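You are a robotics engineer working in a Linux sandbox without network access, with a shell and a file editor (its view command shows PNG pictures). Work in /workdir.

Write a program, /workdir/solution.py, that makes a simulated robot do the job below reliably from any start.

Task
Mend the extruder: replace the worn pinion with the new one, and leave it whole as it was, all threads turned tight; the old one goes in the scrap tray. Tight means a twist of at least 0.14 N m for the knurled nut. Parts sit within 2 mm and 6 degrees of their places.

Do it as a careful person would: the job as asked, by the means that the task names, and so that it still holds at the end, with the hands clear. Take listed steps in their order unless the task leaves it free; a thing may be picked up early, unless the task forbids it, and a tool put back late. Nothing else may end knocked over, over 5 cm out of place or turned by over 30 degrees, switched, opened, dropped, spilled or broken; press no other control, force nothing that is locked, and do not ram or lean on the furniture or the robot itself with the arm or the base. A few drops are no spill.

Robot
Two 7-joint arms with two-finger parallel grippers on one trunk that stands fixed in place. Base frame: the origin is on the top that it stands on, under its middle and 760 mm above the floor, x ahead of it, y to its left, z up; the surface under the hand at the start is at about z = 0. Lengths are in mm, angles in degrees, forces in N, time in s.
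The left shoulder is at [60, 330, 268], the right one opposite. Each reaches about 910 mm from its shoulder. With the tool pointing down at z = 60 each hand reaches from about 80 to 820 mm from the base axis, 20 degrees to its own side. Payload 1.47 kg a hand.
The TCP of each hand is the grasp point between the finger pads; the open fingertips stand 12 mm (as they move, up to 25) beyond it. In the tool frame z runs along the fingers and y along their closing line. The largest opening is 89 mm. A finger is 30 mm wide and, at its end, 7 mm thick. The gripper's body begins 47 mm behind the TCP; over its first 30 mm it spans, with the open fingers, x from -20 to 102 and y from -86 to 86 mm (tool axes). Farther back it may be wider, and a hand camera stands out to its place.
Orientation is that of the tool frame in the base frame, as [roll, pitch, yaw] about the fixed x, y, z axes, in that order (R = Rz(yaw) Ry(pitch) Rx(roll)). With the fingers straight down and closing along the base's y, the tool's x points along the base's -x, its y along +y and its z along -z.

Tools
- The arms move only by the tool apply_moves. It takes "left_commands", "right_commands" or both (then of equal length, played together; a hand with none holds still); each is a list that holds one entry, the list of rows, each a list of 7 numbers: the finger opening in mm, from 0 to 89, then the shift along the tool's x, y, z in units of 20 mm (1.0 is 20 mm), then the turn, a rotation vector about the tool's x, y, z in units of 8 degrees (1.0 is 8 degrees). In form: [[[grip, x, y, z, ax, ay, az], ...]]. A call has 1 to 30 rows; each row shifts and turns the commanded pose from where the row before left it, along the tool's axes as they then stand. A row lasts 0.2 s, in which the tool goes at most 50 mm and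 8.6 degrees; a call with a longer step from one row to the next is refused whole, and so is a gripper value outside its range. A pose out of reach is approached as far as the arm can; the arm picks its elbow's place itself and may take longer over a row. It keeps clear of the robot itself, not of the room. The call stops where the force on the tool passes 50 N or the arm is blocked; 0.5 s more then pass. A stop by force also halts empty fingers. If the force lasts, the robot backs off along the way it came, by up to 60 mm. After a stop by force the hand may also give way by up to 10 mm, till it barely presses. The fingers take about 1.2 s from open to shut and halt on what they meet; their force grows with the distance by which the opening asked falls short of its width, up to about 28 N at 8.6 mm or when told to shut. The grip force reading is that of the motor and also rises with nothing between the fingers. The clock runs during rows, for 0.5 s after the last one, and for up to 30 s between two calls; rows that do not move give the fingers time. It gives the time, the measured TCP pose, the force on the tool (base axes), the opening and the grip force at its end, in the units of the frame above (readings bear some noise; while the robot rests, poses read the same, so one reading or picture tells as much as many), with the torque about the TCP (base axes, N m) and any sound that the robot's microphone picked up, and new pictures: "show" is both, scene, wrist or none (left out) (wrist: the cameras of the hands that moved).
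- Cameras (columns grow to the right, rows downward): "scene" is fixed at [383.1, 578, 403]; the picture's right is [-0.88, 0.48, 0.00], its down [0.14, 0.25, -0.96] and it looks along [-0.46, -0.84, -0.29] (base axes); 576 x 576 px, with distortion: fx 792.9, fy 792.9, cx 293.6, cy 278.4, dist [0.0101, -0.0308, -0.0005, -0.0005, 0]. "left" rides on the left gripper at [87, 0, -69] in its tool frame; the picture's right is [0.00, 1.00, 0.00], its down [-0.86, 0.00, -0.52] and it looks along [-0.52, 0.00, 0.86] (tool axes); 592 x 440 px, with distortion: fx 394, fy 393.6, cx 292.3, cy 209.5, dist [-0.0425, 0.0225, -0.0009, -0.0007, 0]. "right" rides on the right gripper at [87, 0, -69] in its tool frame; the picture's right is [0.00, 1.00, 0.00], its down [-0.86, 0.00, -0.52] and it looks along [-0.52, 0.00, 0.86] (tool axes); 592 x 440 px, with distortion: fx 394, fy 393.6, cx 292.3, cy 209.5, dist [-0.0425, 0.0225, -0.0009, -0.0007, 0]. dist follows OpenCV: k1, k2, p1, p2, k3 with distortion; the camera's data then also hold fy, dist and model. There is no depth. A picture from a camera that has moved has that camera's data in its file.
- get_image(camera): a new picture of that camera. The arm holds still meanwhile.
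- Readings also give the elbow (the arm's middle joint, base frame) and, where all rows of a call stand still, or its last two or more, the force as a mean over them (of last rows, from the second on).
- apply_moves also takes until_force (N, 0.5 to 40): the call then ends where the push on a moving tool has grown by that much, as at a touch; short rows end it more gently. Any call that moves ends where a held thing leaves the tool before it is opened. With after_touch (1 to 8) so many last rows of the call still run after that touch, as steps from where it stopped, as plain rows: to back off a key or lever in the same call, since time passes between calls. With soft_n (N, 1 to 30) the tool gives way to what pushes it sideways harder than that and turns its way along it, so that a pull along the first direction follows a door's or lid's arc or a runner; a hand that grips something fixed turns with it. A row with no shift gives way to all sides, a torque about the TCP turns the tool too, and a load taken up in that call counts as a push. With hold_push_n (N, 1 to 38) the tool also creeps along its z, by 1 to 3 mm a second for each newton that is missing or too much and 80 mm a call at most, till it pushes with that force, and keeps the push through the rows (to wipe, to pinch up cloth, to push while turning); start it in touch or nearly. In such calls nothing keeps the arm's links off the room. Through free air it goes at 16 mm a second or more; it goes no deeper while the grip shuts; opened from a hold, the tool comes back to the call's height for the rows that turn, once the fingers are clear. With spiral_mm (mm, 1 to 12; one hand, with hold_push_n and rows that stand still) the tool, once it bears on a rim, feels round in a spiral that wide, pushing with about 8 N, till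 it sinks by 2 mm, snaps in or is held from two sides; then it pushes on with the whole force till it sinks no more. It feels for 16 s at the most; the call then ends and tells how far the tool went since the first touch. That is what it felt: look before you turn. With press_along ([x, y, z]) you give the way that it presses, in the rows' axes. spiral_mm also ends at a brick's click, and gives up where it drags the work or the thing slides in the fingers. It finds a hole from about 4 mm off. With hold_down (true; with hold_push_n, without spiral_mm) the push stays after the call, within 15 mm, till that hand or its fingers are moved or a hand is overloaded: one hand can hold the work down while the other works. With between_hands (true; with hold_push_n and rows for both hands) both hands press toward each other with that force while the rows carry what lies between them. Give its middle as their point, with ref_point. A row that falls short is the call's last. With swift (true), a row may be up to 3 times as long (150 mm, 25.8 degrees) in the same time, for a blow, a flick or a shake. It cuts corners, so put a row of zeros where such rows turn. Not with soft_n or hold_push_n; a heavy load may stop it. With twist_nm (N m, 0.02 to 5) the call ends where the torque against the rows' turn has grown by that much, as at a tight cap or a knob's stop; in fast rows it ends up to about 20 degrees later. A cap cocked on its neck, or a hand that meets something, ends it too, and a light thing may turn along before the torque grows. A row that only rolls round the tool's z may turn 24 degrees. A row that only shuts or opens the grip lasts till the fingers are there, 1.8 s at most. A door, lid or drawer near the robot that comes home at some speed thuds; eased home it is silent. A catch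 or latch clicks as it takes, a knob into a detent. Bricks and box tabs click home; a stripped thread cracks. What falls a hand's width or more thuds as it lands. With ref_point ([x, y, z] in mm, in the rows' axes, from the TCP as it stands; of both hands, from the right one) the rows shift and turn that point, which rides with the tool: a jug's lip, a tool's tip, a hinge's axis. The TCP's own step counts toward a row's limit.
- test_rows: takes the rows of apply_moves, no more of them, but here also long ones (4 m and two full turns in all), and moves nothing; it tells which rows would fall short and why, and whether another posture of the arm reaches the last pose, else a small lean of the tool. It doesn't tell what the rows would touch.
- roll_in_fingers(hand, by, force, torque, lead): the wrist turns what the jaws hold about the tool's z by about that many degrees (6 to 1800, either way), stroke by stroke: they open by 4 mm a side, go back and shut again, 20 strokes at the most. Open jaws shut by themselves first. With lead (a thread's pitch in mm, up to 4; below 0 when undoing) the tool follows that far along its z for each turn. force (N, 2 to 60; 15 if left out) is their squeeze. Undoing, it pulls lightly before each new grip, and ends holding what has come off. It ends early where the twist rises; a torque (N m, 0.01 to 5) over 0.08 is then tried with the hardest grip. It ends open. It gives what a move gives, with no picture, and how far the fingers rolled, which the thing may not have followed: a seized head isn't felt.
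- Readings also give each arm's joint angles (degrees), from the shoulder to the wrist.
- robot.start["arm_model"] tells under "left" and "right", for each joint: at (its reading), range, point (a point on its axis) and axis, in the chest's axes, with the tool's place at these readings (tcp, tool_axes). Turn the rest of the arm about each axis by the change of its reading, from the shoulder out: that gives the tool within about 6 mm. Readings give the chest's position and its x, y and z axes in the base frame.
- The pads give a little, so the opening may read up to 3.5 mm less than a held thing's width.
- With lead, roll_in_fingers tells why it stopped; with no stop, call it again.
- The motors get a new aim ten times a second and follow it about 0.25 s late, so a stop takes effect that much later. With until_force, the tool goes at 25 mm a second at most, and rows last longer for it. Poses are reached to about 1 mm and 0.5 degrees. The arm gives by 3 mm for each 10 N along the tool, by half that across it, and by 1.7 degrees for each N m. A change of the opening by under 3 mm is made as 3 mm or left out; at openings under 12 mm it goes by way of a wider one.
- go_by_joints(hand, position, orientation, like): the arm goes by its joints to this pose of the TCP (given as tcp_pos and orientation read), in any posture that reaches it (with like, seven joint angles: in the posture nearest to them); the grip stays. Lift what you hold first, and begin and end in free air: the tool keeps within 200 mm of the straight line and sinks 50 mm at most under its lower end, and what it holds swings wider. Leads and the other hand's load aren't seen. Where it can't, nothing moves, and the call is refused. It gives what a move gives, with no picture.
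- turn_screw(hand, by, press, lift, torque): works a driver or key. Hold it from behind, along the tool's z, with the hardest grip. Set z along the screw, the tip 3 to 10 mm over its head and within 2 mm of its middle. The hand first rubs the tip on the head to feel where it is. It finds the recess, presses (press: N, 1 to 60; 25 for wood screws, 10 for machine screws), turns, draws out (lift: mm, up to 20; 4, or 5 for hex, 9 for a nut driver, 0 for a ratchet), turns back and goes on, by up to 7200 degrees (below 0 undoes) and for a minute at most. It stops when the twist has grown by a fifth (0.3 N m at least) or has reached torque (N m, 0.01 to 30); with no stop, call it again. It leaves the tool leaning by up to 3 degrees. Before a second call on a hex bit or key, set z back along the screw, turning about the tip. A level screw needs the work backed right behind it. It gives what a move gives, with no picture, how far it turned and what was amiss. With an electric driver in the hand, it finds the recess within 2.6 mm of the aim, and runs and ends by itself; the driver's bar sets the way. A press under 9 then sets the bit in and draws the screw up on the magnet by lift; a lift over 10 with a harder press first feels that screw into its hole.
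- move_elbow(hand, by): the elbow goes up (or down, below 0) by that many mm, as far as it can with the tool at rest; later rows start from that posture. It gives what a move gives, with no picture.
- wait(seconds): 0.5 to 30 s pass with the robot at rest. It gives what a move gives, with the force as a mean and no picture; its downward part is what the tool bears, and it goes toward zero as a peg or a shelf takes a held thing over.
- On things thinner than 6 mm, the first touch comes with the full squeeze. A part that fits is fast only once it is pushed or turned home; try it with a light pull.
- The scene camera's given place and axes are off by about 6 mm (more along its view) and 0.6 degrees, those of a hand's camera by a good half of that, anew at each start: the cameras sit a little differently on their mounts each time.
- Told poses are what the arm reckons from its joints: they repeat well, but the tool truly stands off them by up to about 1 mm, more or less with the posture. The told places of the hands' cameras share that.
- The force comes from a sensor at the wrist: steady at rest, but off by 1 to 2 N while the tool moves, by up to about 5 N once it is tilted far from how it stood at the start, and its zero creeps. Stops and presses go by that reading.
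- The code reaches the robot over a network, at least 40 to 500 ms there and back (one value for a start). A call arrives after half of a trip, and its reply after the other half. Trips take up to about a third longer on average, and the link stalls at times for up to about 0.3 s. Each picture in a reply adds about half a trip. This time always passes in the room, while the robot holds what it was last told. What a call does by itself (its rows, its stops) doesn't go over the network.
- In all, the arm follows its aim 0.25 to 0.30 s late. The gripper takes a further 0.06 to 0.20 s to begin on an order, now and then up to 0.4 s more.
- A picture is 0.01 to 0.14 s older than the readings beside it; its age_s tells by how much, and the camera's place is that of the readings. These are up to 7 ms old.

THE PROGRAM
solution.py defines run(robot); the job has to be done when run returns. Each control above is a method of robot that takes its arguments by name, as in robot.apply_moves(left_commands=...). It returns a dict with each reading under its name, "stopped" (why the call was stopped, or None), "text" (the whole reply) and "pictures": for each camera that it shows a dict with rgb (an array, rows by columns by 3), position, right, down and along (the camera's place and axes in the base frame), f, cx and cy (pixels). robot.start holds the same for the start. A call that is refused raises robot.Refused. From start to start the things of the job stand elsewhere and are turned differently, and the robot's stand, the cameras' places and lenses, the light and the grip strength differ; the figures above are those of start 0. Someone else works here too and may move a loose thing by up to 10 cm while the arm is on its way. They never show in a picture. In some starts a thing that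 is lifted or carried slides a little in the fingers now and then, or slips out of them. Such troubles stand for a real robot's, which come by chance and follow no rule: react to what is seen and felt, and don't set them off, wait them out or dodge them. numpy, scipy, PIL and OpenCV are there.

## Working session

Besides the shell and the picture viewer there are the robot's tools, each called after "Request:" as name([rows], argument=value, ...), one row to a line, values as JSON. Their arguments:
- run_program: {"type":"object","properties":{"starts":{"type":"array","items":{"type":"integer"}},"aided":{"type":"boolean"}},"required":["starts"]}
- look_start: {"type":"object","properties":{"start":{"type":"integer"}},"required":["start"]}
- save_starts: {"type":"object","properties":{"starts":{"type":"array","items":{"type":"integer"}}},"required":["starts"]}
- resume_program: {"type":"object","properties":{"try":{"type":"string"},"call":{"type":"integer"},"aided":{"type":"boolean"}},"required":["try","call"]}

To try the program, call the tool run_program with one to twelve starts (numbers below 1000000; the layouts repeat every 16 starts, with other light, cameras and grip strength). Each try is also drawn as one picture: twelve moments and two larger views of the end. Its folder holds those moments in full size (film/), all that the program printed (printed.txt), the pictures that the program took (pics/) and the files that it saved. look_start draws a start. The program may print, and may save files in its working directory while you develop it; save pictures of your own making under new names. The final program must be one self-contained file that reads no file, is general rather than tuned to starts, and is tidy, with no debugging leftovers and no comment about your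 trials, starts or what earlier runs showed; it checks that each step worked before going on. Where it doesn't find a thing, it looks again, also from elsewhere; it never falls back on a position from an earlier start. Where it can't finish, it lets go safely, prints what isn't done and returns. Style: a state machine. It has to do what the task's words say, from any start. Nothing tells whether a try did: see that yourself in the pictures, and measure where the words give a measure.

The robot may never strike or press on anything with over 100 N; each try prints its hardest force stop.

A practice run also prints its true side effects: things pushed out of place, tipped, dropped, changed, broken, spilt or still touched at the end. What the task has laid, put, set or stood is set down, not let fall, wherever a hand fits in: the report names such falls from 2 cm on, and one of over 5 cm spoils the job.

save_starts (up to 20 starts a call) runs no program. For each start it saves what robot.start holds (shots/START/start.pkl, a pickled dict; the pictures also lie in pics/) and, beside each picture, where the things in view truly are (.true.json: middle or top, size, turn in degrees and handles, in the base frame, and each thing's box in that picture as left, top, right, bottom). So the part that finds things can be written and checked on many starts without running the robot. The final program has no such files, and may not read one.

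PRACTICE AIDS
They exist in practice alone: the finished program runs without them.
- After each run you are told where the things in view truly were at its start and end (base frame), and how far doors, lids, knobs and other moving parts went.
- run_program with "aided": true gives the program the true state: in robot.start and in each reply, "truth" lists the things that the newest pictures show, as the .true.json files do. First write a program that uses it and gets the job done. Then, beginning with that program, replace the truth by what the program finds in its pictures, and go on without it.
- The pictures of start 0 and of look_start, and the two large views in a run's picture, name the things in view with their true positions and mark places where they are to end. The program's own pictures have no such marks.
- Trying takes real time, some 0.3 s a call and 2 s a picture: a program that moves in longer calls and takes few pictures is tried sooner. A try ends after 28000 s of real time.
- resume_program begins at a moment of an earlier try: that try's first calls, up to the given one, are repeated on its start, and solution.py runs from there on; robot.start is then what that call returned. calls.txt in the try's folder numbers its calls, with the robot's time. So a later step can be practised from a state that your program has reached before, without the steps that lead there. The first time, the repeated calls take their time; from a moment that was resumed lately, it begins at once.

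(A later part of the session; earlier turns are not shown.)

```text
truly, at the start (base frame, mm): idler roller middle [132.0, -36.0, 58.0], turned -90.0 degrees; extruder cover middle [132.0, -23.0, 72.0], turned -90.0 degrees; knurled nut middle [132.0, 7.0, 83.0], turned -90.0 degrees; knurled nut middle [132.0, -53.0, 83.0], turned -90.0 degrees; worn pinion middle [132.0, -20.0, 59.0], turned -90.0 degrees; scrap top [114.0, -146.0, 4.0], turned -70.0 degrees; test cradle clamp middle [300.0, -193.0, 87.0], turned to 105.0 degrees (shut 0.0, open 105.0); bench power supply volts dial middle [394.0, -238.0, 62.0], turned to 0.0 degrees (shut 0.0, open 270.0); small monitor power switch middle [565.0, 145.0, 109.0], turned to -12.0 degrees (shut -12.0, open 12.0); soldering station power switch middle [310.0, 196.0, 59.0], turned to -12.0 degrees (shut -12.0, open 12.0); bench power supply power switch middle [398.0, -300.0, 64.0], turned to -12.0 degrees (shut -12.0, open 12.0); bench power supply middle [481.0, -260.0, 75.0], turned -90.0 degrees; black banana plug middle [343.0, -240.0, 33.0], turned -90.0 degrees; soldering station middle [374.0, 240.0, 45.0], turned -90.0 degrees; red banana plug middle [343.0, -280.0, 33.0], turned -90.0 degrees; solder reel middle [262.0, 140.0, 36.0], turned -90.0 degrees
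truly, at the end (base frame, mm): idler roller middle [132.0, -36.0, 58.0], turned -90.0 degrees; pinion middle [53.0, 137.0, 9.0], turned -105.0 degrees; extruder cover middle [132.0, -23.0, 72.0], turned -90.0 degrees; knurled nut middle [132.0, 7.0, 83.0], turned -90.0 degrees; knurled nut middle [132.0, -53.0, 83.0], turned -90.0 degrees; worn pinion middle [132.0, -20.0, 59.0], turned -90.0 degrees; scrap top [114.0, -146.0, 4.0], turned -70.0 degrees; extruder body middle [132.0, -23.0, 45.0], turned -90.0 degrees; solder reel middle [262.0, 140.0, 36.0], turned -90.0 degrees; driver board middle [255.0, 40.0, 4.0], turned -82.0 degrees; small monitor middle [565.0, 355.0, 160.0], turned -90.0 degrees; soldering station power switch middle [310.0, 196.0, 59.0], turned to -12.0 degrees (shut -12.0, open 12.0); lithium cell middle [248.0, -81.0, 9.0], turned -85.0 degrees; scrap tray middle [114.0, -146.0, 11.0], turned -70.0 degrees; soldering station heat dial middle [306.0, 234.0, 28.0], turned to 0.0 degrees (shut 0.0, open 180.0); soldering station middle [374.0, 240.0, 45.0], turned -90.0 degrees
truly, parts that move: test cradle clamp turns from 0 (shut) to 105 (open) degrees: 105 at the start, 105 to 105 on the way, 105 at the end; bench power supply volts dial turns from 0 (shut) to 270 (open) degrees: 0 at the start, 0 to 0 on the way, 0 at the end; small monitor power switch turns from -12 (shut) to 12 (open) degrees: -12 at the start, -12 to -12 on the way, -12 at the end; soldering station power switch turns from -12 (shut) to 12 (open) degrees: -12 at the start, -12 to -12 on the way, -12 at the end; bench power supply power switch turns from -12 (shut) to 12 (open) degrees: -12 at the start, -12 to -12 on the way, -12 at the end; reflow hot plate start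 button slides from 0 (shut) to 3 (open) mm: -0 at the start, -0 to -0 on the way, -0 at the end; soldering station heat dial turns from 0 (shut) to 180 (open) degrees: 0 at the start, 0 to 0 on the way, 0 at the end
p0 short 43.16665379665188 [72.1, -1.9, 15.5, 128.8, 0.5, 53.1, 87.4]
p1 short 43.15621488127565 [72.5, -5.2, 14.8, 132.2, 1.8, 52.7, 25.9]
{'name': 'pinion', 'centre': [53.0, 137.0, 9.0], 'size': [16.0, 16.0, 17.0], 'yaw': -105.0, 'tilt': 0, 'foot_top_z': [0.0, 17.0]}

start 103: the program ran to its end; ended at 45 s after 27 calls; force stops 0; side effects: none; picture: runs/014_start103/film.png
truly, at the start (base frame, mm): idler roller middle [132.0, -36.0, 58.0], turned -90.0 degrees; pinion middle [95.0, 189.0, 9.0], turned 131.0 degrees; extruder cover middle [132.0, -23.0, 72.0], turned -90.0 degrees; knurled nut middle [132.0, 7.0, 83.0], turned -90.0 degrees; knurled nut middle [132.0, -53.0, 83.0], turned -90.0 degrees; worn pinion middle [132.0, -20.0, 59.0], turned -90.0 degrees; test cradle clamp middle [300.0, -193.0, 87.0], turned to 105.0 degrees (shut 0.0, open 105.0); bench power supply volts dial middle [394.0, -238.0, 62.0], turned to 0.0 degrees (shut 0.0, open 270.0); small monitor power switch middle [565.0, 145.0, 109.0], turned to -12.0 degrees (shut -12.0, open 12.0); bench power supply power switch middle [398.0, -300.0, 64.0], turned to -12.0 degrees (shut -12.0, open 12.0); soldering station power switch middle [310.0, 196.0, 59.0], turned to -12.0 degrees (shut -12.0, open 12.0); bench power supply middle [481.0, -260.0, 75.0], turned -90.0 degrees; black banana plug middle [343.0, -240.0, 33.0], turned -90.0 degrees; red banana plug middle [343.0, -280.0, 33.0], turned -90.0 degrees; cell charger test button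 middle [440.0, -125.0, 38.0], slid to -0.0 (shut 0.0, open 3.0); soldering station middle [374.0, 240.0, 45.0], turned -90.0 degrees
truly, at the end (base frame, mm): idler roller middle [132.0, -36.0, 58.0], turned -90.0 degrees; pinion middle [95.0, 189.0, 9.0], turned 131.0 degrees; extruder cover middle [132.0, -23.0, 72.0], turned -90.0 degrees; knurled nut middle [132.0, 7.0, 83.0], turned -90.0 degrees; knurled nut middle [132.0, -53.0, 83.0], turned -90.0 degrees; worn pinion middle [132.0, -20.0, 59.0], turned -90.0 degrees; scrap top [91.0, -128.0, 4.0], turned -105.0 degrees; extruder body middle [132.0, -23.0, 45.0], turned -90.0 degrees; solder reel middle [262.0, 140.0, 36.0], turned -90.0 degrees; driver board middle [255.0, 40.0, 4.0], turned -82.0 degrees; lithium cell middle [248.0, -81.0, 9.0], turned -85.0 degrees; plywood tag middle [345.0, 30.0, 3.0], turned -96.0 degrees; scrap tray middle [91.0, -128.0, 11.0], turned -105.0 degrees; lithium cell middle [311.0, -91.0, 9.0], turned -85.0 degrees; flux brush middle [215.0, -160.0, 10.0], turned -90.0 degrees; test cradle clamp middle [300.0, -193.0, 87.0], turned to 105.0 degrees (shut 0.0, open 105.0)
truly, parts that move: test cradle clamp turns from 0 (shut) to 105 (open) degrees: 105 at the start, 105 to 105 on the way, 105 at the end; bench power supply volts dial turns from 0 (shut) to 270 (open) degrees: 0 at the start, 0 to 0 on the way, 0 at the end; small monitor power switch turns from -12 (shut) to 12 (open) degrees: -12 at the start, -12 to -12 on the way, -12 at the end; bench power supply power switch turns from -12 (shut) to 12 (open) degrees: -12 at the start, -12 to -12 on the way, -12 at the end; soldering station power switch turns from -12 (shut) to 12 (open) degrees: -12 at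 the start, -12 to -12 on the way, -12 at the end; cell charger test button slides from 0 (shut) to 3 (open) mm: -0 at the start, -0 to -0 on the way, -0 at the end; reflow hot plate start button slides from 0 (shut) to 3 (open) mm: -0 at the start, -0 to -0 on the way, -0 at the end; soldering station heat dial turns from 0 (shut) to 180 (open) degrees: 0 at the start, 0 to 0 on the way, 0 at the end
p0 short 74.20653610026547 [69.9, 1.6, 12.6, 122.5, -0.5, 56.0, 82.7]
p1 short 61.55368978438203 [69.9, 1.5, 12.6, 122.6, -0.5, 55.9, 82.7]
{'name': 'pinion', 'centre': [95.0, 189.0, 9.0], 'size': [16.0, 16.0, 17.0], 'yaw': 131.0, 'tilt': 0, 'foot_top_z': [0.0, 17.0]}

start 104: the program ran to its end; ended at 31 s after 25 calls; force stops 0; side effects: none; picture: runs/014_start104/film.png
truly, at the start (base frame, mm): idler roller middle [132.0, -36.0, 58.0], turned -90.0 degrees; pinion middle [165.0, 89.0, 9.0], turned -128.0 degrees; extruder cover middle [132.0, -23.0, 72.0], turned -90.0 degrees; knurled nut middle [132.0, 7.0, 83.0], turned -90.0 degrees; knurled nut middle [132.0, -53.0, 83.0], turned -90.0 degrees; worn pinion middle [132.0, -20.0, 59.0], turned -90.0 degrees; scrap top [36.0, -149.0, 4.0], turned -93.0 degrees; bench power supply middle [481.0, -260.0, 75.0], turned -90.0 degrees; bench power supply power switch middle [398.0, -300.0, 64.0], turned to -12.0 degrees (shut -12.0, open 12.0); bench power supply volts dial middle [394.0, -238.0, 62.0], turned to 0.0 degrees (shut 0.0, open 270.0); small monitor power switch middle [565.0, 145.0, 109.0], turned to -12.0 degrees (shut -12.0, open 12.0); soldering station power switch middle [310.0, 196.0, 59.0], turned to -12.0 degrees (shut -12.0, open 12.0); red banana plug middle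 [343.0, -280.0, 33.0], turned -90.0 degrees; black banana plug middle [343.0, -240.0, 33.0], turned -90.0 degrees; soldering station middle [374.0, 240.0, 45.0], turned -90.0 degrees; solder reel middle [262.0, 140.0, 36.0], turned -90.0 degrees
truly, at the end (base frame, mm): idler roller middle [132.0, -36.0, 58.0], turned -90.0 degrees; pinion middle [165.0, 89.0, 9.0], turned -128.0 degrees; extruder cover middle [132.0, -23.0, 72.0], turned -90.0 degrees; knurled nut middle [132.0, 7.0, 83.0], turned -90.0 degrees; knurled nut middle [132.0, -53.0, 83.0], turned -90.0 degrees; worn pinion middle [132.0, -20.0, 59.0], turned -90.0 degrees; scrap top [36.0, -149.0, 4.0], turned -93.0 degrees; extruder body middle [132.0, -23.0, 45.0], turned -90.0 degrees; driver board middle [255.0, 40.0, 4.0], turned -82.0 degrees; solder reel middle [262.0, 140.0, 36.0], turned -90.0 degrees; soldering station power switch middle [310.0, 196.0, 59.0], turned to -12.0 degrees (shut -12.0, open 12.0); lithium cell middle [248.0, -81.0, 9.0], turned -85.0 degrees; plywood tag middle [345.0, 30.0, 3.0], turned -96.0 degrees; soldering station heat dial middle [306.0, 234.0, 28.0], turned to 0.0 degrees (shut 0.0, open 180.0); lithium cell middle [311.0, -91.0, 9.0], turned -85.0 degrees; flux brush middle [215.0, -160.0, 10.0], turned -90.0 degrees
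truly, parts that move: bench power supply power switch turns from -12 (shut) to 12 (open) degrees: -12 at the start, -12 to -12 on the way, -12 at the end; bench power supply volts dial turns from 0 (shut) to 270 (open) degrees: 0 at the start, 0 to 0 on the way, 0 at the end; small monitor power switch turns from -12 (shut) to 12 (open) degrees: -12 at the start, -12 to -12 on the way, -12 at the end; soldering station power switch turns from -12 (shut) to 12 (open) degrees: -12 at the start, -12 to -12 on the way, -12 at the end; reflow hot plate start button slides from 0 (shut) to 3 (open) mm: -0 at the start, -0 to -0 on the way, -0 at the end; soldering station heat dial turns from 0 (shut) to 180 (open) degrees: 0 at the start, 0 to 0 on the way, 0 at the end; test cradle clamp turns from 0 (shut) to 105 (open) degrees: 105 at the start, 105 to 105 on the way, 105 at the end
{'name': 'pinion', 'centre': [165.0, 89.0, 9.0], 'size': [16.0, 16.0, 17.0], 'yaw': -128.0, 'tilt': 0, 'foot_top_z': [0.0, 17.0]}

start 105: the program ran to its end; ended at 30 s after 25 calls; force stops 0; side effects: none; picture: runs/014_start105/film.png
truly, at the start (base frame, mm): idler roller middle [132.0, -36.0, 58.0], turned -90.0 degrees; pinion middle [161.0, 97.0, 9.0], turned -98.0 degrees; extruder cover middle [132.0, -23.0, 72.0], turned -90.0 degrees; knurled nut middle [132.0, 7.0, 83.0], turned -90.0 degrees; knurled nut middle [132.0, -53.0, 83.0], turned -90.0 degrees; worn pinion middle [132.0, -20.0, 59.0], turned -90.0 degrees; scrap top [95.0, -167.0, 4.0], turned -136.0 degrees; bench power supply middle [481.0, -260.0, 75.0], turned -90.0 degrees; bench power supply power switch middle [398.0, -300.0, 64.0], turned to -12.0 degrees (shut -12.0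, open 12.0); bench power supply volts dial middle [394.0, -238.0, 62.0], turned to 0.0 degrees (shut 0.0, open 270.0); red banana plug middle [343.0, -280.0, 33.0], turned -90.0 degrees; test cradle clamp middle [300.0, -193.0, 87.0], turned to 105.0 degrees (shut 0.0, open 105.0); black banana plug middle [343.0, -240.0, 33.0], turned -90.0 degrees; red test lead middle [361.0, -321.0, 15.0]; reflow hot plate middle [490.0, -440.0, 32.0], turned -90.0 degrees; soldering station power switch middle [310.0, 196.0, 59.0], turned to -12.0 degrees (shut -12.0, open 12.0)
truly, at the end (base frame, mm): idler roller middle [132.0, -36.0, 58.0], turned -90.0 degrees; pinion middle [161.0, 97.0, 9.0], turned -98.0 degrees; extruder cover middle [132.0, -23.0, 72.0], turned -90.0 degrees; knurled nut middle [132.0, 7.0, 83.0], turned -90.0 degrees; knurled nut middle [132.0, -53.0, 83.0], turned -90.0 degrees; worn pinion middle [132.0, -20.0, 59.0], turned -90.0 degrees; scrap top [95.0, -167.0, 4.0], turned -136.0 degrees; extruder body middle [132.0, -23.0, 45.0], turned -90.0 degrees; driver board middle [255.0, 40.0, 4.0], turned -82.0 degrees; solder reel middle [262.0, 140.0, 36.0], turned -90.0 degrees; lithium cell middle [248.0, -81.0, 9.0], turned -85.0 degrees; plywood tag middle [345.0, 30.0, 3.0], turned -96.0 degrees; lithium cell middle [311.0, -91.0, 9.0], turned -85.0 degrees; bench power supply power switch middle [398.0, -300.0, 64.0], turned to -12.0 degrees (shut -12.0, open 12.0); flux brush middle [215.0, -160.0, 10.0], turned -90.0 degrees; scrap tray middle [95.0, -167.0, 11.0], turned -136.0 degrees
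truly, parts that move: bench power supply power switch turns from -12 (shut) to 12 (open) degrees: -12 at the start, -12 to -12 on the way, -12 at the end; bench power supply volts dial turns from 0 (shut) to 270 (open) degrees: 0 at the start, 0 to 0 on the way, 0 at the end; test cradle clamp turns from 0 (shut) to 105 (open) degrees: 105 at the start, 105 to 105 on the way, 105 at the end; soldering station power switch turns from -12 (shut) to 12 (open) degrees: -12 at the start, -12 to -12 on the way, -12 at the end; small monitor power switch turns from -12 (shut) to 12 (open) degrees: -12 at the start, -12 to -12 on the way, -12 at the end; soldering station heat dial turns from 0 (shut) to 180 (open) degrees: 0 at the start, 0 to 0 on the way, 0 at the end
{'name': 'pinion', 'centre': [161.0, 97.0, 9.0], 'size': [16.0, 16.0, 17.0], 'yaw': -98.0, 'tilt': 0, 'foot_top_z': [0.0, 17.0]}

start 107: the program ran to its end; ended at 32 s after 25 calls; force stops 0; side effects: none; picture: runs/014_start107/film.png
truly, at the start (base frame, mm): pinion middle [245.0, -65.0, 9.0], turned 126.0 degrees; extruder cover middle [132.0, -73.0, 72.0], turned -90.0 degrees; knurled nut middle [132.0, -43.0, 83.0], turned -90.0 degrees; knurled nut middle [132.0, -103.0, 83.0], turned -90.0 degrees; small monitor power switch middle [565.0, 95.0, 109.0], turned to -12.0 degrees (shut -12.0, open 12.0); charger front sprung contact middle [485.0, -113.0, 32.0], slid to -0.0 (shut 0.0, open 7.0); drill charging dock middle [485.0, -5.0, 12.0], turned -90.0 degrees; charger rear sprung contact middle [525.0, -113.0, 32.0], slid to -0.0 (shut 0.0, open 7.0); cell charger test button middle [440.0, -175.0, 38.0], slid to -0.0 (shut 0.0, open 3.0); cell charger middle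 [485.0, -145.0, 21.0], turned -90.0 degrees; plywood tag middle [345.0, -20.0, 3.0], turned -96.0 degrees; soldering station middle [374.0, 190.0, 45.0], turned -90.0 degrees; fume extractor rotor middle [533.0, -660.0, 108.0], turned to -0.0 degrees (shut 0.0, open 360.0); reflow hot plate power switch middle [410.0, -542.0, 22.0], turned to -12.0 degrees (shut -12.0, open 12.0); reflow hot plate start button middle [411.0, -508.0, 23.0], slid to -0.0 (shut 0.0, open 3.0); solder reel middle [262.0, 90.0, 36.0], turned -90.0 degrees
truly, at the end (base frame, mm): idler roller middle [132.0, -86.0, 58.0], turned -90.0 degrees; pinion middle [245.0, -65.0, 9.0], turned 126.0 degrees; extruder cover middle [132.0, -73.0, 72.0], turned -90.0 degrees; knurled nut middle [132.0, -43.0, 83.0], turned -90.0 degrees; knurled nut middle [132.0, -103.0, 83.0], turned -90.0 degrees; worn pinion middle [132.0, -70.0, 59.0], turned -90.0 degrees; scrap top [77.0, -201.0, 4.0], turned -101.0 degrees; driver board middle [255.0, -10.0, 4.0], turned -82.0 degrees; extruder body middle [132.0, -73.0, 45.0], turned -90.0 degrees; lithium cell middle [248.0, -131.0, 9.0], turned -85.0 degrees; lithium cell middle [311.0, -141.0, 9.0], turned -85.0 degrees; plywood tag middle [345.0, -20.0, 3.0], turned -96.0 degrees; solder reel middle [262.0, 90.0, 36.0], turned -90.0 degrees; flux brush middle [215.0, -210.0, 10.0], turned -90.0 degrees; test cradle clamp middle [300.0, -243.0, 87.0], turned to 105.0 degrees (shut 0.0, open 105.0); soldering station power switch middle [310.0, 146.0, 59.0], turned to -12.0 degrees (shut -12.0, open 12.0)
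truly, parts that move: small monitor power switch turns from -12 (shut) to 12 (open) degrees: -12 at the start, -12 to -12 on the way, -12 at the end; charger front sprung contact slides from 0 (shut) to 7 (open) mm: -0 at the start, -0 to -0 on the way, -0 at the end; charger rear sprung contact slides from 0 (shut) to 7 (open) mm: -0 at the start, -0 to -0 on the way, -0 at the end; cell charger test button slides from 0 (shut) to 3 (open) mm: -0 at the start, -0 to -0 on the way, -0 at the end; fume extractor rotor turns from 0 (shut) to 360 (open) degrees: -0 at the start, -0 to -0 on the way, -0 at the end; reflow hot plate power switch turns from -12 (shut) to 12 (open) degrees: -12 at the start, -12 to -12 on the way, -12 at the end; reflow hot plate start button slides from 0 (shut) to 3 (open) mm: -0 at the start, -0 to -0 on the way, -0 at the end; bench power supply power switch turns from -12 (shut) to 12 (open) degrees: -12 at the start, -12 to -12 on the way, -12 at the end
{'name': 'pinion', 'centre': [245.0, -65.0, 9.0], 'size': [16.0, 16.0, 17.0], 'yaw': 126.0, 'tilt': 0, 'foot_top_z': [0.0, 17.0]}

start 108: the program ran to its end; ended at 34 s after 25 calls; force stops 0; side effects: none; picture: runs/014_start108/film.png
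truly, at the start (base frame, mm): pinion middle [178.0, -118.0, 9.0], turned -33.0 degrees; extruder cover middle [132.0, 27.0, 72.0], turned -90.0 degrees; knurled nut middle [132.0, 57.0, 83.0], turned -90.0 degrees; knurled nut middle [132.0, -3.0, 83.0], turned -90.0 degrees; worn pinion middle [132.0, 30.0, 59.0], turned -90.0 degrees; scrap top [63.0, -135.0, 4.0], turned -119.0 degrees; soldering station power switch middle [310.0, 246.0, 59.0], turned to -12.0 degrees (shut -12.0, open 12.0); small monitor power switch middle [565.0, 195.0, 109.0], turned to -12.0 degrees (shut -12.0, open 12.0); test cradle clamp middle [300.0, -143.0, 87.0], turned to 105.0 degrees (shut 0.0, open 105.0); solder reel middle [262.0, 190.0, 36.0], turned -90.0 degrees; plywood tag middle [345.0, 80.0, 3.0], turned -96.0 degrees; soldering station middle [374.0, 290.0, 45.0], turned -90.0 degrees; drill charging dock middle [485.0, 95.0, 12.0], turned -90.0 degrees; charger front sprung contact middle [485.0, -13.0, 32.0], slid to -0.0 (shut 0.0, open 7.0); bench power supply volts dial middle [394.0, -188.0, 62.0], turned to 0.0 degrees (shut 0.0, open 270.0); driver board middle [255.0, 90.0, 4.0], turned -82.0 degrees
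truly, at the end (base frame, mm): pinion middle [178.0, -118.0, 9.0], turned -33.0 degrees; extruder cover middle [132.0, 27.0, 72.0], turned -90.0 degrees; knurled nut middle [132.0, 57.0, 83.0], turned -90.0 degrees; knurled nut middle [132.0, -3.0, 83.0], turned -90.0 degrees; worn pinion middle [132.0, 30.0, 59.0], turned -90.0 degrees; scrap top [63.0, -135.0, 4.0], turned -119.0 degrees; flux brush middle [215.0, -110.0, 10.0], turned -90.0 degrees; test cradle clamp middle [300.0, -143.0, 87.0], turned to 105.0 degrees (shut 0.0, open 105.0); extruder body middle [132.0, 27.0, 45.0], turned -90.0 degrees; lithium cell middle [248.0, -31.0, 9.0], turned -85.0 degrees; scrap tray middle [63.0, -135.0, 11.0], turned -119.0 degrees; lithium cell middle [311.0, -41.0, 9.0], turned -85.0 degrees; test cradle middle [305.0, -210.0, 16.0], turned -90.0 degrees; black banana plug middle [343.0, -190.0, 33.0], turned -90.0 degrees; black test lead middle [362.0, -149.0, 15.0]; red banana plug middle [343.0, -230.0, 33.0], turned -90.0 degrees
truly, parts that move: soldering station power switch turns from -12 (shut) to 12 (open) degrees: -12 at the start, -12 to -12 on the way, -12 at the end; small monitor power switch turns from -12 (shut) to 12 (open) degrees: -12 at the start, -12 to -12 on the way, -12 at the end; test cradle clamp turns from 0 (shut) to 105 (open) degrees: 105 at the start, 105 to 105 on the way, 105 at the end; charger front sprung contact slides from 0 (shut) to 7 (open) mm: -0 at the start, -0 to -0 on the way, -0 at the end; bench power supply volts dial turns from 0 (shut) to 270 (open) degrees: 0 at the start, 0 to 0 on the way, 0 at the end; bench power supply power switch turns from -12 (shut) to 12 (open) degrees: -12 at the start, -12 to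 -12 on the way, -12 at the end; reflow hot plate start button slides from 0 (shut) to 3 (open) mm: -0 at the start, -0 to -0 on the way, -0 at the end; soldering station heat dial turns from 0 (shut) to 180 (open) degrees: 0 at the start, 0 to 0 on the way, 0 at the end
{'name': 'pinion', 'centre': [178.0, -118.0, 9.0], 'size': [16.0, 16.0, 17.0], 'yaw': -33.0, 'tilt': 0, 'foot_top_z': [0.0, 17.0]}
```

```bash
cd /workdir; ls; ls dev runs; cat dev/lib0.py; cat dev/camu.py
```

```text
dev
pics
runs
shots
solution.py
start0
dev:
camu.py
e1.py
e2.py
e3.py
e4.py
e5.py
e6.py
e7.py
e8.py
e9.py
lib0.py
mont.py

runs:
002_start1
003_start4
004_start0
005_start0
006_start0
007_start0
008_start0
009_start0
011_start0
012_start0
013_start10
013_start14
014_start100
014_start101
014_start102
014_start103
014_start104
014_start105
014_start107
014_start108
014_start96
014_start97
014_start98
014_start99
import numpy as np, json, pickle
from scipy.spatial.transform import Rotation as Rot
np.set_printoptions(precision=2, suppress=True, linewidth=160)

def rpy(o): return Rot.from_euler('xyz', o, degrees=True).as_matrix()
def down(yaw, tilt=0.0):
    return rpy([180, 0, yaw]) @ Rot.from_euler('y', tilt, degrees=True).as_matrix()

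class Hand:
    def __init__(s, robot, name, shared):
        s.r, s.n, s.sh = robot, name, shared
        s.grip = s.last[name + '_grip_width'] if s.last[name + '_finger_force'] < 10 else 0.0
        s.grip = min(s.grip, 89)
        s.cp, s.cR = s.p, s.R
    @property
    def last(s): return s.sh['last']
    def take(s, rep):
        s.sh['last'] = {**s.sh['last'], **rep}
        return rep
    @property
    def p(s): return np.array(s.last[s.n + '_tcp_pos'], float)
    @property
    def R(s): return rpy(s.last[s.n + '_orientation'])
    @property
    def F(s): return np.array(s.last[s.n + '_contact_force'], float)
    @property
    def w(s): return s.last[s.n + '_grip_width']
    def sync(s): s.cp, s.cR = s.p, s.R
    def rows(s, rows, **kw):
        return s.take(s.r.apply_moves(**{s.n + '_commands': [[[float(v) for v in r] for r in rows]]}, **kw))
    def plan(s, p, R, step=40, ang=8):
        p0, R0 = s.cp, s.cR
        rv = Rot.from_matrix(R0.T @ R).as_rotvec()
        n = int(max(1, np.ceil(np.linalg.norm(p - p0) / step), np.ceil(np.degrees(np.linalg.norm(rv)) / ang)))
        out = []
        for i in range(n):
            Ri = R0 @ Rot.from_rotvec(rv * i / n).as_matrix()
            out.append([s.grip, *(Ri.T @ (p - p0) / n / 20), *(np.degrees(rv) / n / 8)])
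        return out
    def go(s, p=None, R=None, grip=None, step=40, ang=8, rest=0, **kw):
        if grip is not None: s.grip = grip
        p = s.cp if p is None else np.array(p, float); R = s.cR if R is None else R
        rows = s.plan(p, R, step, ang) + [[s.grip, 0, 0, 0, 0, 0, 0]] * rest
        p0 = s.cp
        while rows:
            rep = s.rows(rows[:30], **kw); rows = rows[30:]
            if rep['stopped']:
                print('STOP', rep['stopped'][:110])
                d = p - p0
                s.cp = p0 + d * ((s.p - p0) @ d) / max(d @ d, 1e-9)
                if not np.allclose(R, s.cR): s.sync()
                return rep
        s.cp, s.cR = p, R
        return rep
    def by(s, d, **kw): return s.go(s.cp + d, **kw)
    def roll(s, deg, dz=0, per=23, **kw):
        n = int(np.ceil(abs(deg) / per))
        rep = s.rows([[s.grip, 0, 0, -dz / n / 20, 0, 0, -deg / n / 8]] * n, **kw)
        if rep['stopped']:
            print('STOP', rep['stopped'][:150])
            a = Rot.from_matrix(s.cR.T @ s.R).as_rotvec()[2]
            s.cR = s.cR @ Rot.from_rotvec([0, 0, a]).as_matrix()
        else:
            s.cp = s.cp - dz * s.cR[:, 2]; s.cR = s.cR @ Rot.from_euler('z', -deg, degrees=True).as_matrix()
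        return rep
    def set(s, g, **kw):
        s.grip = g
        return s.rows([[g, 0, 0, 0, 0, 0, 0]], **kw)
    def say(s, tag='', J=False):
        L = s.last; n = s.n
        print(tag, 't', L['t'], 'p', L[n + '_tcp_pos'], 'o', L[n + '_orientation'], 'F', L[n + '_contact_force'], 'T', L[n + '_torque'], 'w', L[n + '_grip_width'], L[n + '_finger_force'], L[n + '_joint angles'] if J else '')
    def pic(s, cam=None):
        return s.r.get_image(camera=cam or s.n)

def hands(robot):
    sh = {'last': dict(robot.start)}
    return Hand(robot, 'left', sh), Hand(robot, 'right', sh)
def truth(rep, name):
    return [t for t in rep.get('truth', []) if t['name'] == name]

MODEL = {'left': {'at': [34.84, 12.29, 7.89, 82.73, -1.66, 85.08, -137.3], 'range': [[-175.0, 175.0], [-116.0, 118.0], [-175.0, 175.0], [-3.0, 181.0], [-175.0, 175.0], [-95.0, 178.0], [-175.0, 175.0]], 'point': [[60.0, 330.0, 0.0], [60.0, 330.0, 0.0], [111.2, 294.4, 286.3], [148.8, 259.4, 275.3], [406.0, 25.2, 323.2], [406.0, 25.2, 323.2], [461.8, -26.4, 226.2]], 'axis': [[0.0, 0.0, -1.0], [0.5712, 0.8208, 0.0], [-0.1747, 0.1216, -0.9771], [0.676, 0.7364, -0.0292], [-0.7323, 0.6756, 0.0855], [0.6781, 0.735, -0.0004], [0.0, 0.0005, 1.0]], 'slides': [False, False, False, False, False, False, False], 'tcp': [461.8, -26.4, 76.4], 'tool_axes': [[-1.0, -0.0002, 0.0], [-0.0002, 1.0, -0.0005], [0.0, -0.0005, -1.0]]}, 'right': {'at': [-57.59, -35.3, 22.37, 137.94, 12.94, 75.59, 137.92], 'range': [[-175.0, 175.0], [-116.0, 118.0], [-175.0, 175.0], [-3.0, 181.0], [-175.0, 175.0], [-95.0, 178.0], [-175.0, 175.0]], 'point': [[60.0, -330.0, 0.0], [60.0, -330.0, 0.0], [-30.7, -187.1, 239.2], [7.4, -209.8, 267.2], [278.3, -432.9, 255.4], [278.3, -432.9, 255.4], [334.4, -484.3, 158.5]], 'axis': [[0.0, 0.0, 1.0], [0.8442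, 0.536, 0.0], [-0.3097, 0.4878, 0.8161], [0.6142, 0.7579, -0.2199], [0.7161, -0.6524, -0.248], [0.6729, 0.7398, -0.003], [-0.0014, -0.0028, -1.0]], 'slides': [False, False, False, False, False, False, False], 'tcp': [334.2, -484.7, 8.7], 'tool_axes': [[-1.0, 0.0036, 0.0013], [0.0036, 1.0, -0.0028], [-0.0014, -0.0028, -1.0]]}}
class Kin:
    def __init__(s, name):
        m = MODEL[name]; ch = np.array([0, 0, 268.])
        s.at = np.radians(m['at']); s.pt = np.array(m['point']) + ch; s.ax = np.array(m['axis'], float)
        s.ax /= np.linalg.norm(s.ax, axis=1)[:, None]
        s.tcp = np.array(m['tcp']) + ch; s.Rt = np.array(m['tool_axes']).T
        s.lo, s.hi = np.radians(m['range']).T
        s.sign = 1 if name == 'right' else -1
    def fk(s, q):
        R = np.eye(3); t = np.zeros(3); P = []; A = []
        for i in range(7):
            P.append(R @ s.pt[i] + t); A.append(R @ s.ax[i])
            Ri = Rot.from_rotvec(s.ax[i] * (q[i] - s.at[i])).as_matrix()
            t = R @ (s.pt[i] - Ri @ s.pt[i]) + t; R = R @ Ri
        return R @ s.tcp + t, R @ s.Rt, np.array(P), np.array(A)
    def ik(s, p, R):
        d = p - 150 * R[:, 2] - s.pt[0]
        b = np.arctan2(d[1], d[0]); yaw = np.arctan2(R[1, 0], R[0, 0])
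        q = np.array([s.sign * b, -0.5, 0, 2.4, 0, 1.1, s.sign * ((b - yaw + np.pi) % (2 * np.pi) - np.pi)])
        for _ in range(60):
            p1, R1, P, A = s.fk(q)
            e = np.r_[(p - p1) / 200, Rot.from_matrix(R @ R1.T).as_rotvec()]
            J = np.vstack([np.cross(A, p1 - P).T / 200, A.T]); J[:, 2] = 0
            dq = J.T @ np.linalg.solve(J @ J.T + 1e-4 * np.eye(6), e)
            q = q + dq * min(1, 0.3 / max(np.abs(dq).max(), 1e-9))
            if np.abs(e).max() < 1e-3: break
        return np.degrees(q), np.abs(e).max() < 1e-2

def jgo(h, p, R):
    q, ok = Kin(h.n).ik(np.array(p, float), R)
    rep = h.take(h.r.go_by_joints(hand=h.n, position=[float(v) for v in p], orientation=Rot.from_matrix(R).as_euler('xyz', degrees=True).tolist(), like=q.tolist()))
    h.cp, h.cR = np.array(p, float), R
    return rep
def extra(rep): return {k: v for k, v in rep.items() if k not in ('text', 'truth', 'pictures') and not k.startswith(('left', 'right', 'chest'))}
def parts(rep): return ' '.join(f"{t['name'].replace('extruder ', '')[:6]}{[int(v) for v in t['centre']]}{t['yaw']:.0f}/{t['tilt']}".replace(' ', '') for t in rep.get('truth', []) if any(k in t['name'] for k in ('knurled', 'pinion', 'extruder', 'idler')))
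import numpy as np, json, cv2
from PIL import Image
np.set_printoptions(precision=2, suppress=True, linewidth=160)
class Cam:
    def __init__(s, f):
        f=f[:-4] if f.endswith('.png') else f
        s.d=d=json.load(open(f+'.json')); s.rgb=np.array(Image.open(f+'.png').convert('RGB'))
        s.p=np.array(d['position']); s.R=np.array([d['right'],d['down'],d['along']]).T
        s.K=np.array([[d['f'],0,d['cx']],[0,d['fy'],d['cy']],[0,0,1]]); s.D=np.array(d['dist'],float)
    def proj(s,P):
        P=(np.atleast_2d(P).astype(float)-s.p)@s.R
        return cv2.projectPoints(P,np.zeros(3),np.zeros(3),s.K,s.D)[0][:,0]
    def ray(s,uv):
        n=cv2.undistortPoints(np.array([[uv]],float),s.K,s.D)[0,0]
        v=s.R@np.array([n[0],n[1],1]); return v/np.linalg.norm(v)
    def onz(s,uv,z):
        v=s.ray(uv); return s.p+v*(z-s.p[2])/v[2]
def tri(obs):
    A=np.zeros((3,3));b=np.zeros(3)
    for c,uv in obs:
        v=c.ray(uv);M=np.eye(3)-np.outer(v,v);A+=M;b+=M@c.p
    P=np.linalg.solve(A,b)
    return P,[np.round(c.proj(P)[0]-uv,1).tolist() for c,uv in obs]
def ortho(c,z,x0,x1,y0,y1,s=3):
    xs=np.arange(x1,x0,-1/s); ys=np.arange(y1,y0,-1/s)
    X,Y=np.meshgrid(xs,ys,indexing='ij')
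    uv=c.proj(np.c_[X.ravel(),Y.ravel(),np.full(X.size,z)]).reshape(*X.shape,2).astype(np.float32)
    im=cv2.remap(c.rgb,uv[...,0],uv[...,1],cv2.INTER_CUBIC)
    for x in range(int(np.ceil(x0/20))*20,x1,20):
        r=min(int((x1-x)*s),im.shape[0]-1); im[r,::4]=(0,255,255); cv2.putText(im,str(x),(0,r),0,.35,(0,255,255))
    for y in range(int(np.ceil(y0/20))*20,y1,20):
        r=min(int((y1-y)*s),im.shape[1]-1); im[::4,r]=(0,255,255); cv2.putText(im,str(y),(r,10),0,.35,(0,255,255))
    return im
```

```bash
cd /workdir; cat dev/e9.py; cat dev/mont.py; ls runs/014_start98 runs/014_start98/pics | head -60; cat runs/014_start98/printed.txt | head -60
```

```text
CAMP = np.array([87., 0, -69])
def view(cam, yaw, tilt):
    R = down(yaw, tilt)
    return np.array(cam, float) - R @ CAMP, R
def run(robot):
    L, R = hands(robot)
    out = []; seen = {}
    def snap(h, tag):
        rep = h.pic()
        for t in rep['truth']: seen[t['name']] = t
        out.append(dict(tag=tag, hand=h.n, pic=rep['pictures'][h.n], p=h.p, R=h.R, w=h.w, truth=rep['truth'], J=h.last[h.n + '_joint angles']))
        e = np.linalg.norm(h.p - h.cp)
        if e > 2: print(tag, 'short', e, h.last[h.n + '_joint angles'])
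    jgo(R, [340, -370, 330], down(0))
    jgo(L, *view((250, 130, 380), -20, 12)); snap(L, 's0')
    L.go(*view((290, -10, 350), 0, 10)); snap(L, 's1')
    L.go(*view((230, -150, 370), -20, 15)); snap(L, 's2')
    L.go(*view((120, -130, 370), -90, 22)); snap(L, 's3')
    ye = seen['extruder cover']['centre'][1]
    for k, (yaw, tilt, off, z) in enumerate(((-135, 0, -25, 150), (-90, 0, -20, 140), (-45, 12, -10, 150), (0, 0, -25, 140), (45, 0, -25, 150))):
        Rr = down(yaw, tilt); c = np.array([132 + off * np.cos(np.radians(yaw)), ye + off * np.sin(np.radians(yaw)), z])
        if k == 0: L.go([132, ye, 220], Rr)
        L.go(c, Rr); snap(L, f'c{k}')
    L.go([160, ye, 220], down(0))
    if 'pinion' in seen:
        p = np.array(seen['pinion']['centre']); h = L
        if np.hypot(p[0] - 60, p[1] - 330) < 230:
            jgo(L, [340, 370, 330], down(0)); jgo(R, [180, 0, 260], down(0)); h = R
        for k, yaw in enumerate((0, -60 if p[1] < 0 else 60)):
            h.go([p[0] - 20 * np.cos(np.radians(yaw)) * (p[0] > 100), p[1] - 20 * np.sin(np.radians(yaw)), 150], down(yaw)); snap(h, f'p{k}')
    print(seen.get('pinion'))
    pickle.dump(out, open('views.pkl', 'wb'))
import sys
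from PIL import Image, ImageDraw
def mont(files, out, cols=2, crop=None, scale=1):
    ims=[]
    for f in files:
        im=Image.open(f).convert('RGB')
        if crop: im=im.crop(crop)
        if scale!=1: im=im.resize((int(im.width*scale),int(im.height*scale)),Image.LANCZOS)
        ImageDraw.Draw(im).text((3,3),'/'.join(f.split('/')[-3::2]),fill=(255,255,0))
        ims.append(im)
    w=max(i.width for i in ims); h=max(i.height for i in ims)
    m=Image.new('RGB',(w*cols,h*((len(ims)+cols-1)//cols)))
    for k,i in enumerate(ims): m.paste(i,((k%cols)*w,(k//cols)*h))
    m.save(out)
if __name__=='__main__':
    import argparse
    a=argparse.ArgumentParser(); a.add_argument('files',nargs='+'); a.add_argument('-o',default='/tmp/m.png'); a.add_argument('-c',type=int,default=2); a.add_argument('--crop'); a.add_argument('-s',type=float,default=1)
    a=a.parse_args(); mont(a.files,a.o,a.c,tuple(map(int,a.crop.split(','))) if a.crop else None,a.s)
runs/014_start98:
calls.txt
film
film.png
pics
printed.txt
solution.py
views.pkl

runs/014_start98/pics:
000_left.json
000_left.png
000_right.json
000_right.png
000_scene.json
000_scene.png
004_left.json
004_left.png
006_left.json
006_left.png
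008_left.json
008_left.png
011_left.json
011_left.png
014_left.json
014_left.png
017_left.json
017_left.png
019_left.json
019_left.png
021_left.json
021_left.png
024_left.json
024_left.png
027_left.json
027_left.png
030_left.json
030_left.png
c0 short 14.13737823621757 [80.4, -4.1, -2.3, 134.8, 3.3, 45.2, -49.4]
c1 short 13.59742622704754 [78.6, -3.6, 2.2, 135.9, 3.1, 43.3, -1.7]
c2 short 13.402172956915189 [74.5, -6.7, 10.1, 140.0, -10.7, 34.9, 58.0]
c3 short 12.965338406690364 [72.3, 0.0, 11.6, 131.5, 2.9, 44.2, 91.3]
c4 short 14.016447568952886 [71.1, 1.8, 11.8, 127.2, 2.1, 46.6, 136.1]
p0 short 24.142286552851626 [67.7, -20.8, 8.6, 151.8, 8.0, 44.8, 80.0]
p1 short 26.939966282355652 [77.7, -24.1, -3.5, 154.7, 1.7, 45.2, 22.6]
{'name': 'pinion', 'centre': [178.0, -18.0, 9.0], 'size': [16.0, 16.0, 17.0], 'yaw': -119.0, 'tilt': 0, 'foot_top_z': [0.0, 17.0]}
```

```bash
cd /workdir; cat runs/014_start98/calls.txt | cut -c1-260 | head -40; echo; cat runs/014_start99/printed.txt;  cat runs/014_start99/calls.txt | cut -c1-330 | tail -8; python3 dev/mont.py runs/014_start98/pics/0{04,06,08,11,14,17,19,21,24,27,30}_left.png -c 3 -s 0.8
```

```text
1 3.9 s go_by_joints
2 8.1 s go_by_joints
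3 8.3 s get_image
4 10.1 s apply_moves
5 10.2 s get_image
6 11.8 s apply_moves
7 12.0 s get_image
8 14.6 s apply_moves
9 14.7 s get_image
10 16.7 s apply_moves
11 17.8 s apply_moves
12 18.0 s get_image
13 20.0 s apply_moves
14 20.1 s get_image
15 22.1 s apply_moves
16 22.3 s get_image
17 24.3 s apply_moves
18 24.4 s get_image
19 26.4 s apply_moves
20 26.6 s get_image
21 28.5 s apply_moves
22 30.1 s apply_moves
23 30.2 s get_image
24 32.6 s apply_moves
25 32.8 s get_image

p0 short 84.68984590846767 [70.1, 1.2, 12.5, 122.4, -0.5, 56.6, 82.7]
p1 short 72.00674747775152 [70.1, 1.0, 12.4, 122.5, -0.4, 56.5, 82.6]
{'name': 'pinion', 'centre': [89.0, 197.0, 9.0], 'size': [16.0, 16.0, 17.0], 'yaw': -153.0, 'tilt': 0, 'foot_top_z': [0.0, 17.0]}
20 28.9 s get_image
21 31.0 s apply_moves
22 33.7 s go_by_joints
23 36.3 s go_by_joints
24 38.1 s apply_moves
25 38.4 s get_image
26 39.5 s apply_moves
27 39.7 s get_image
```

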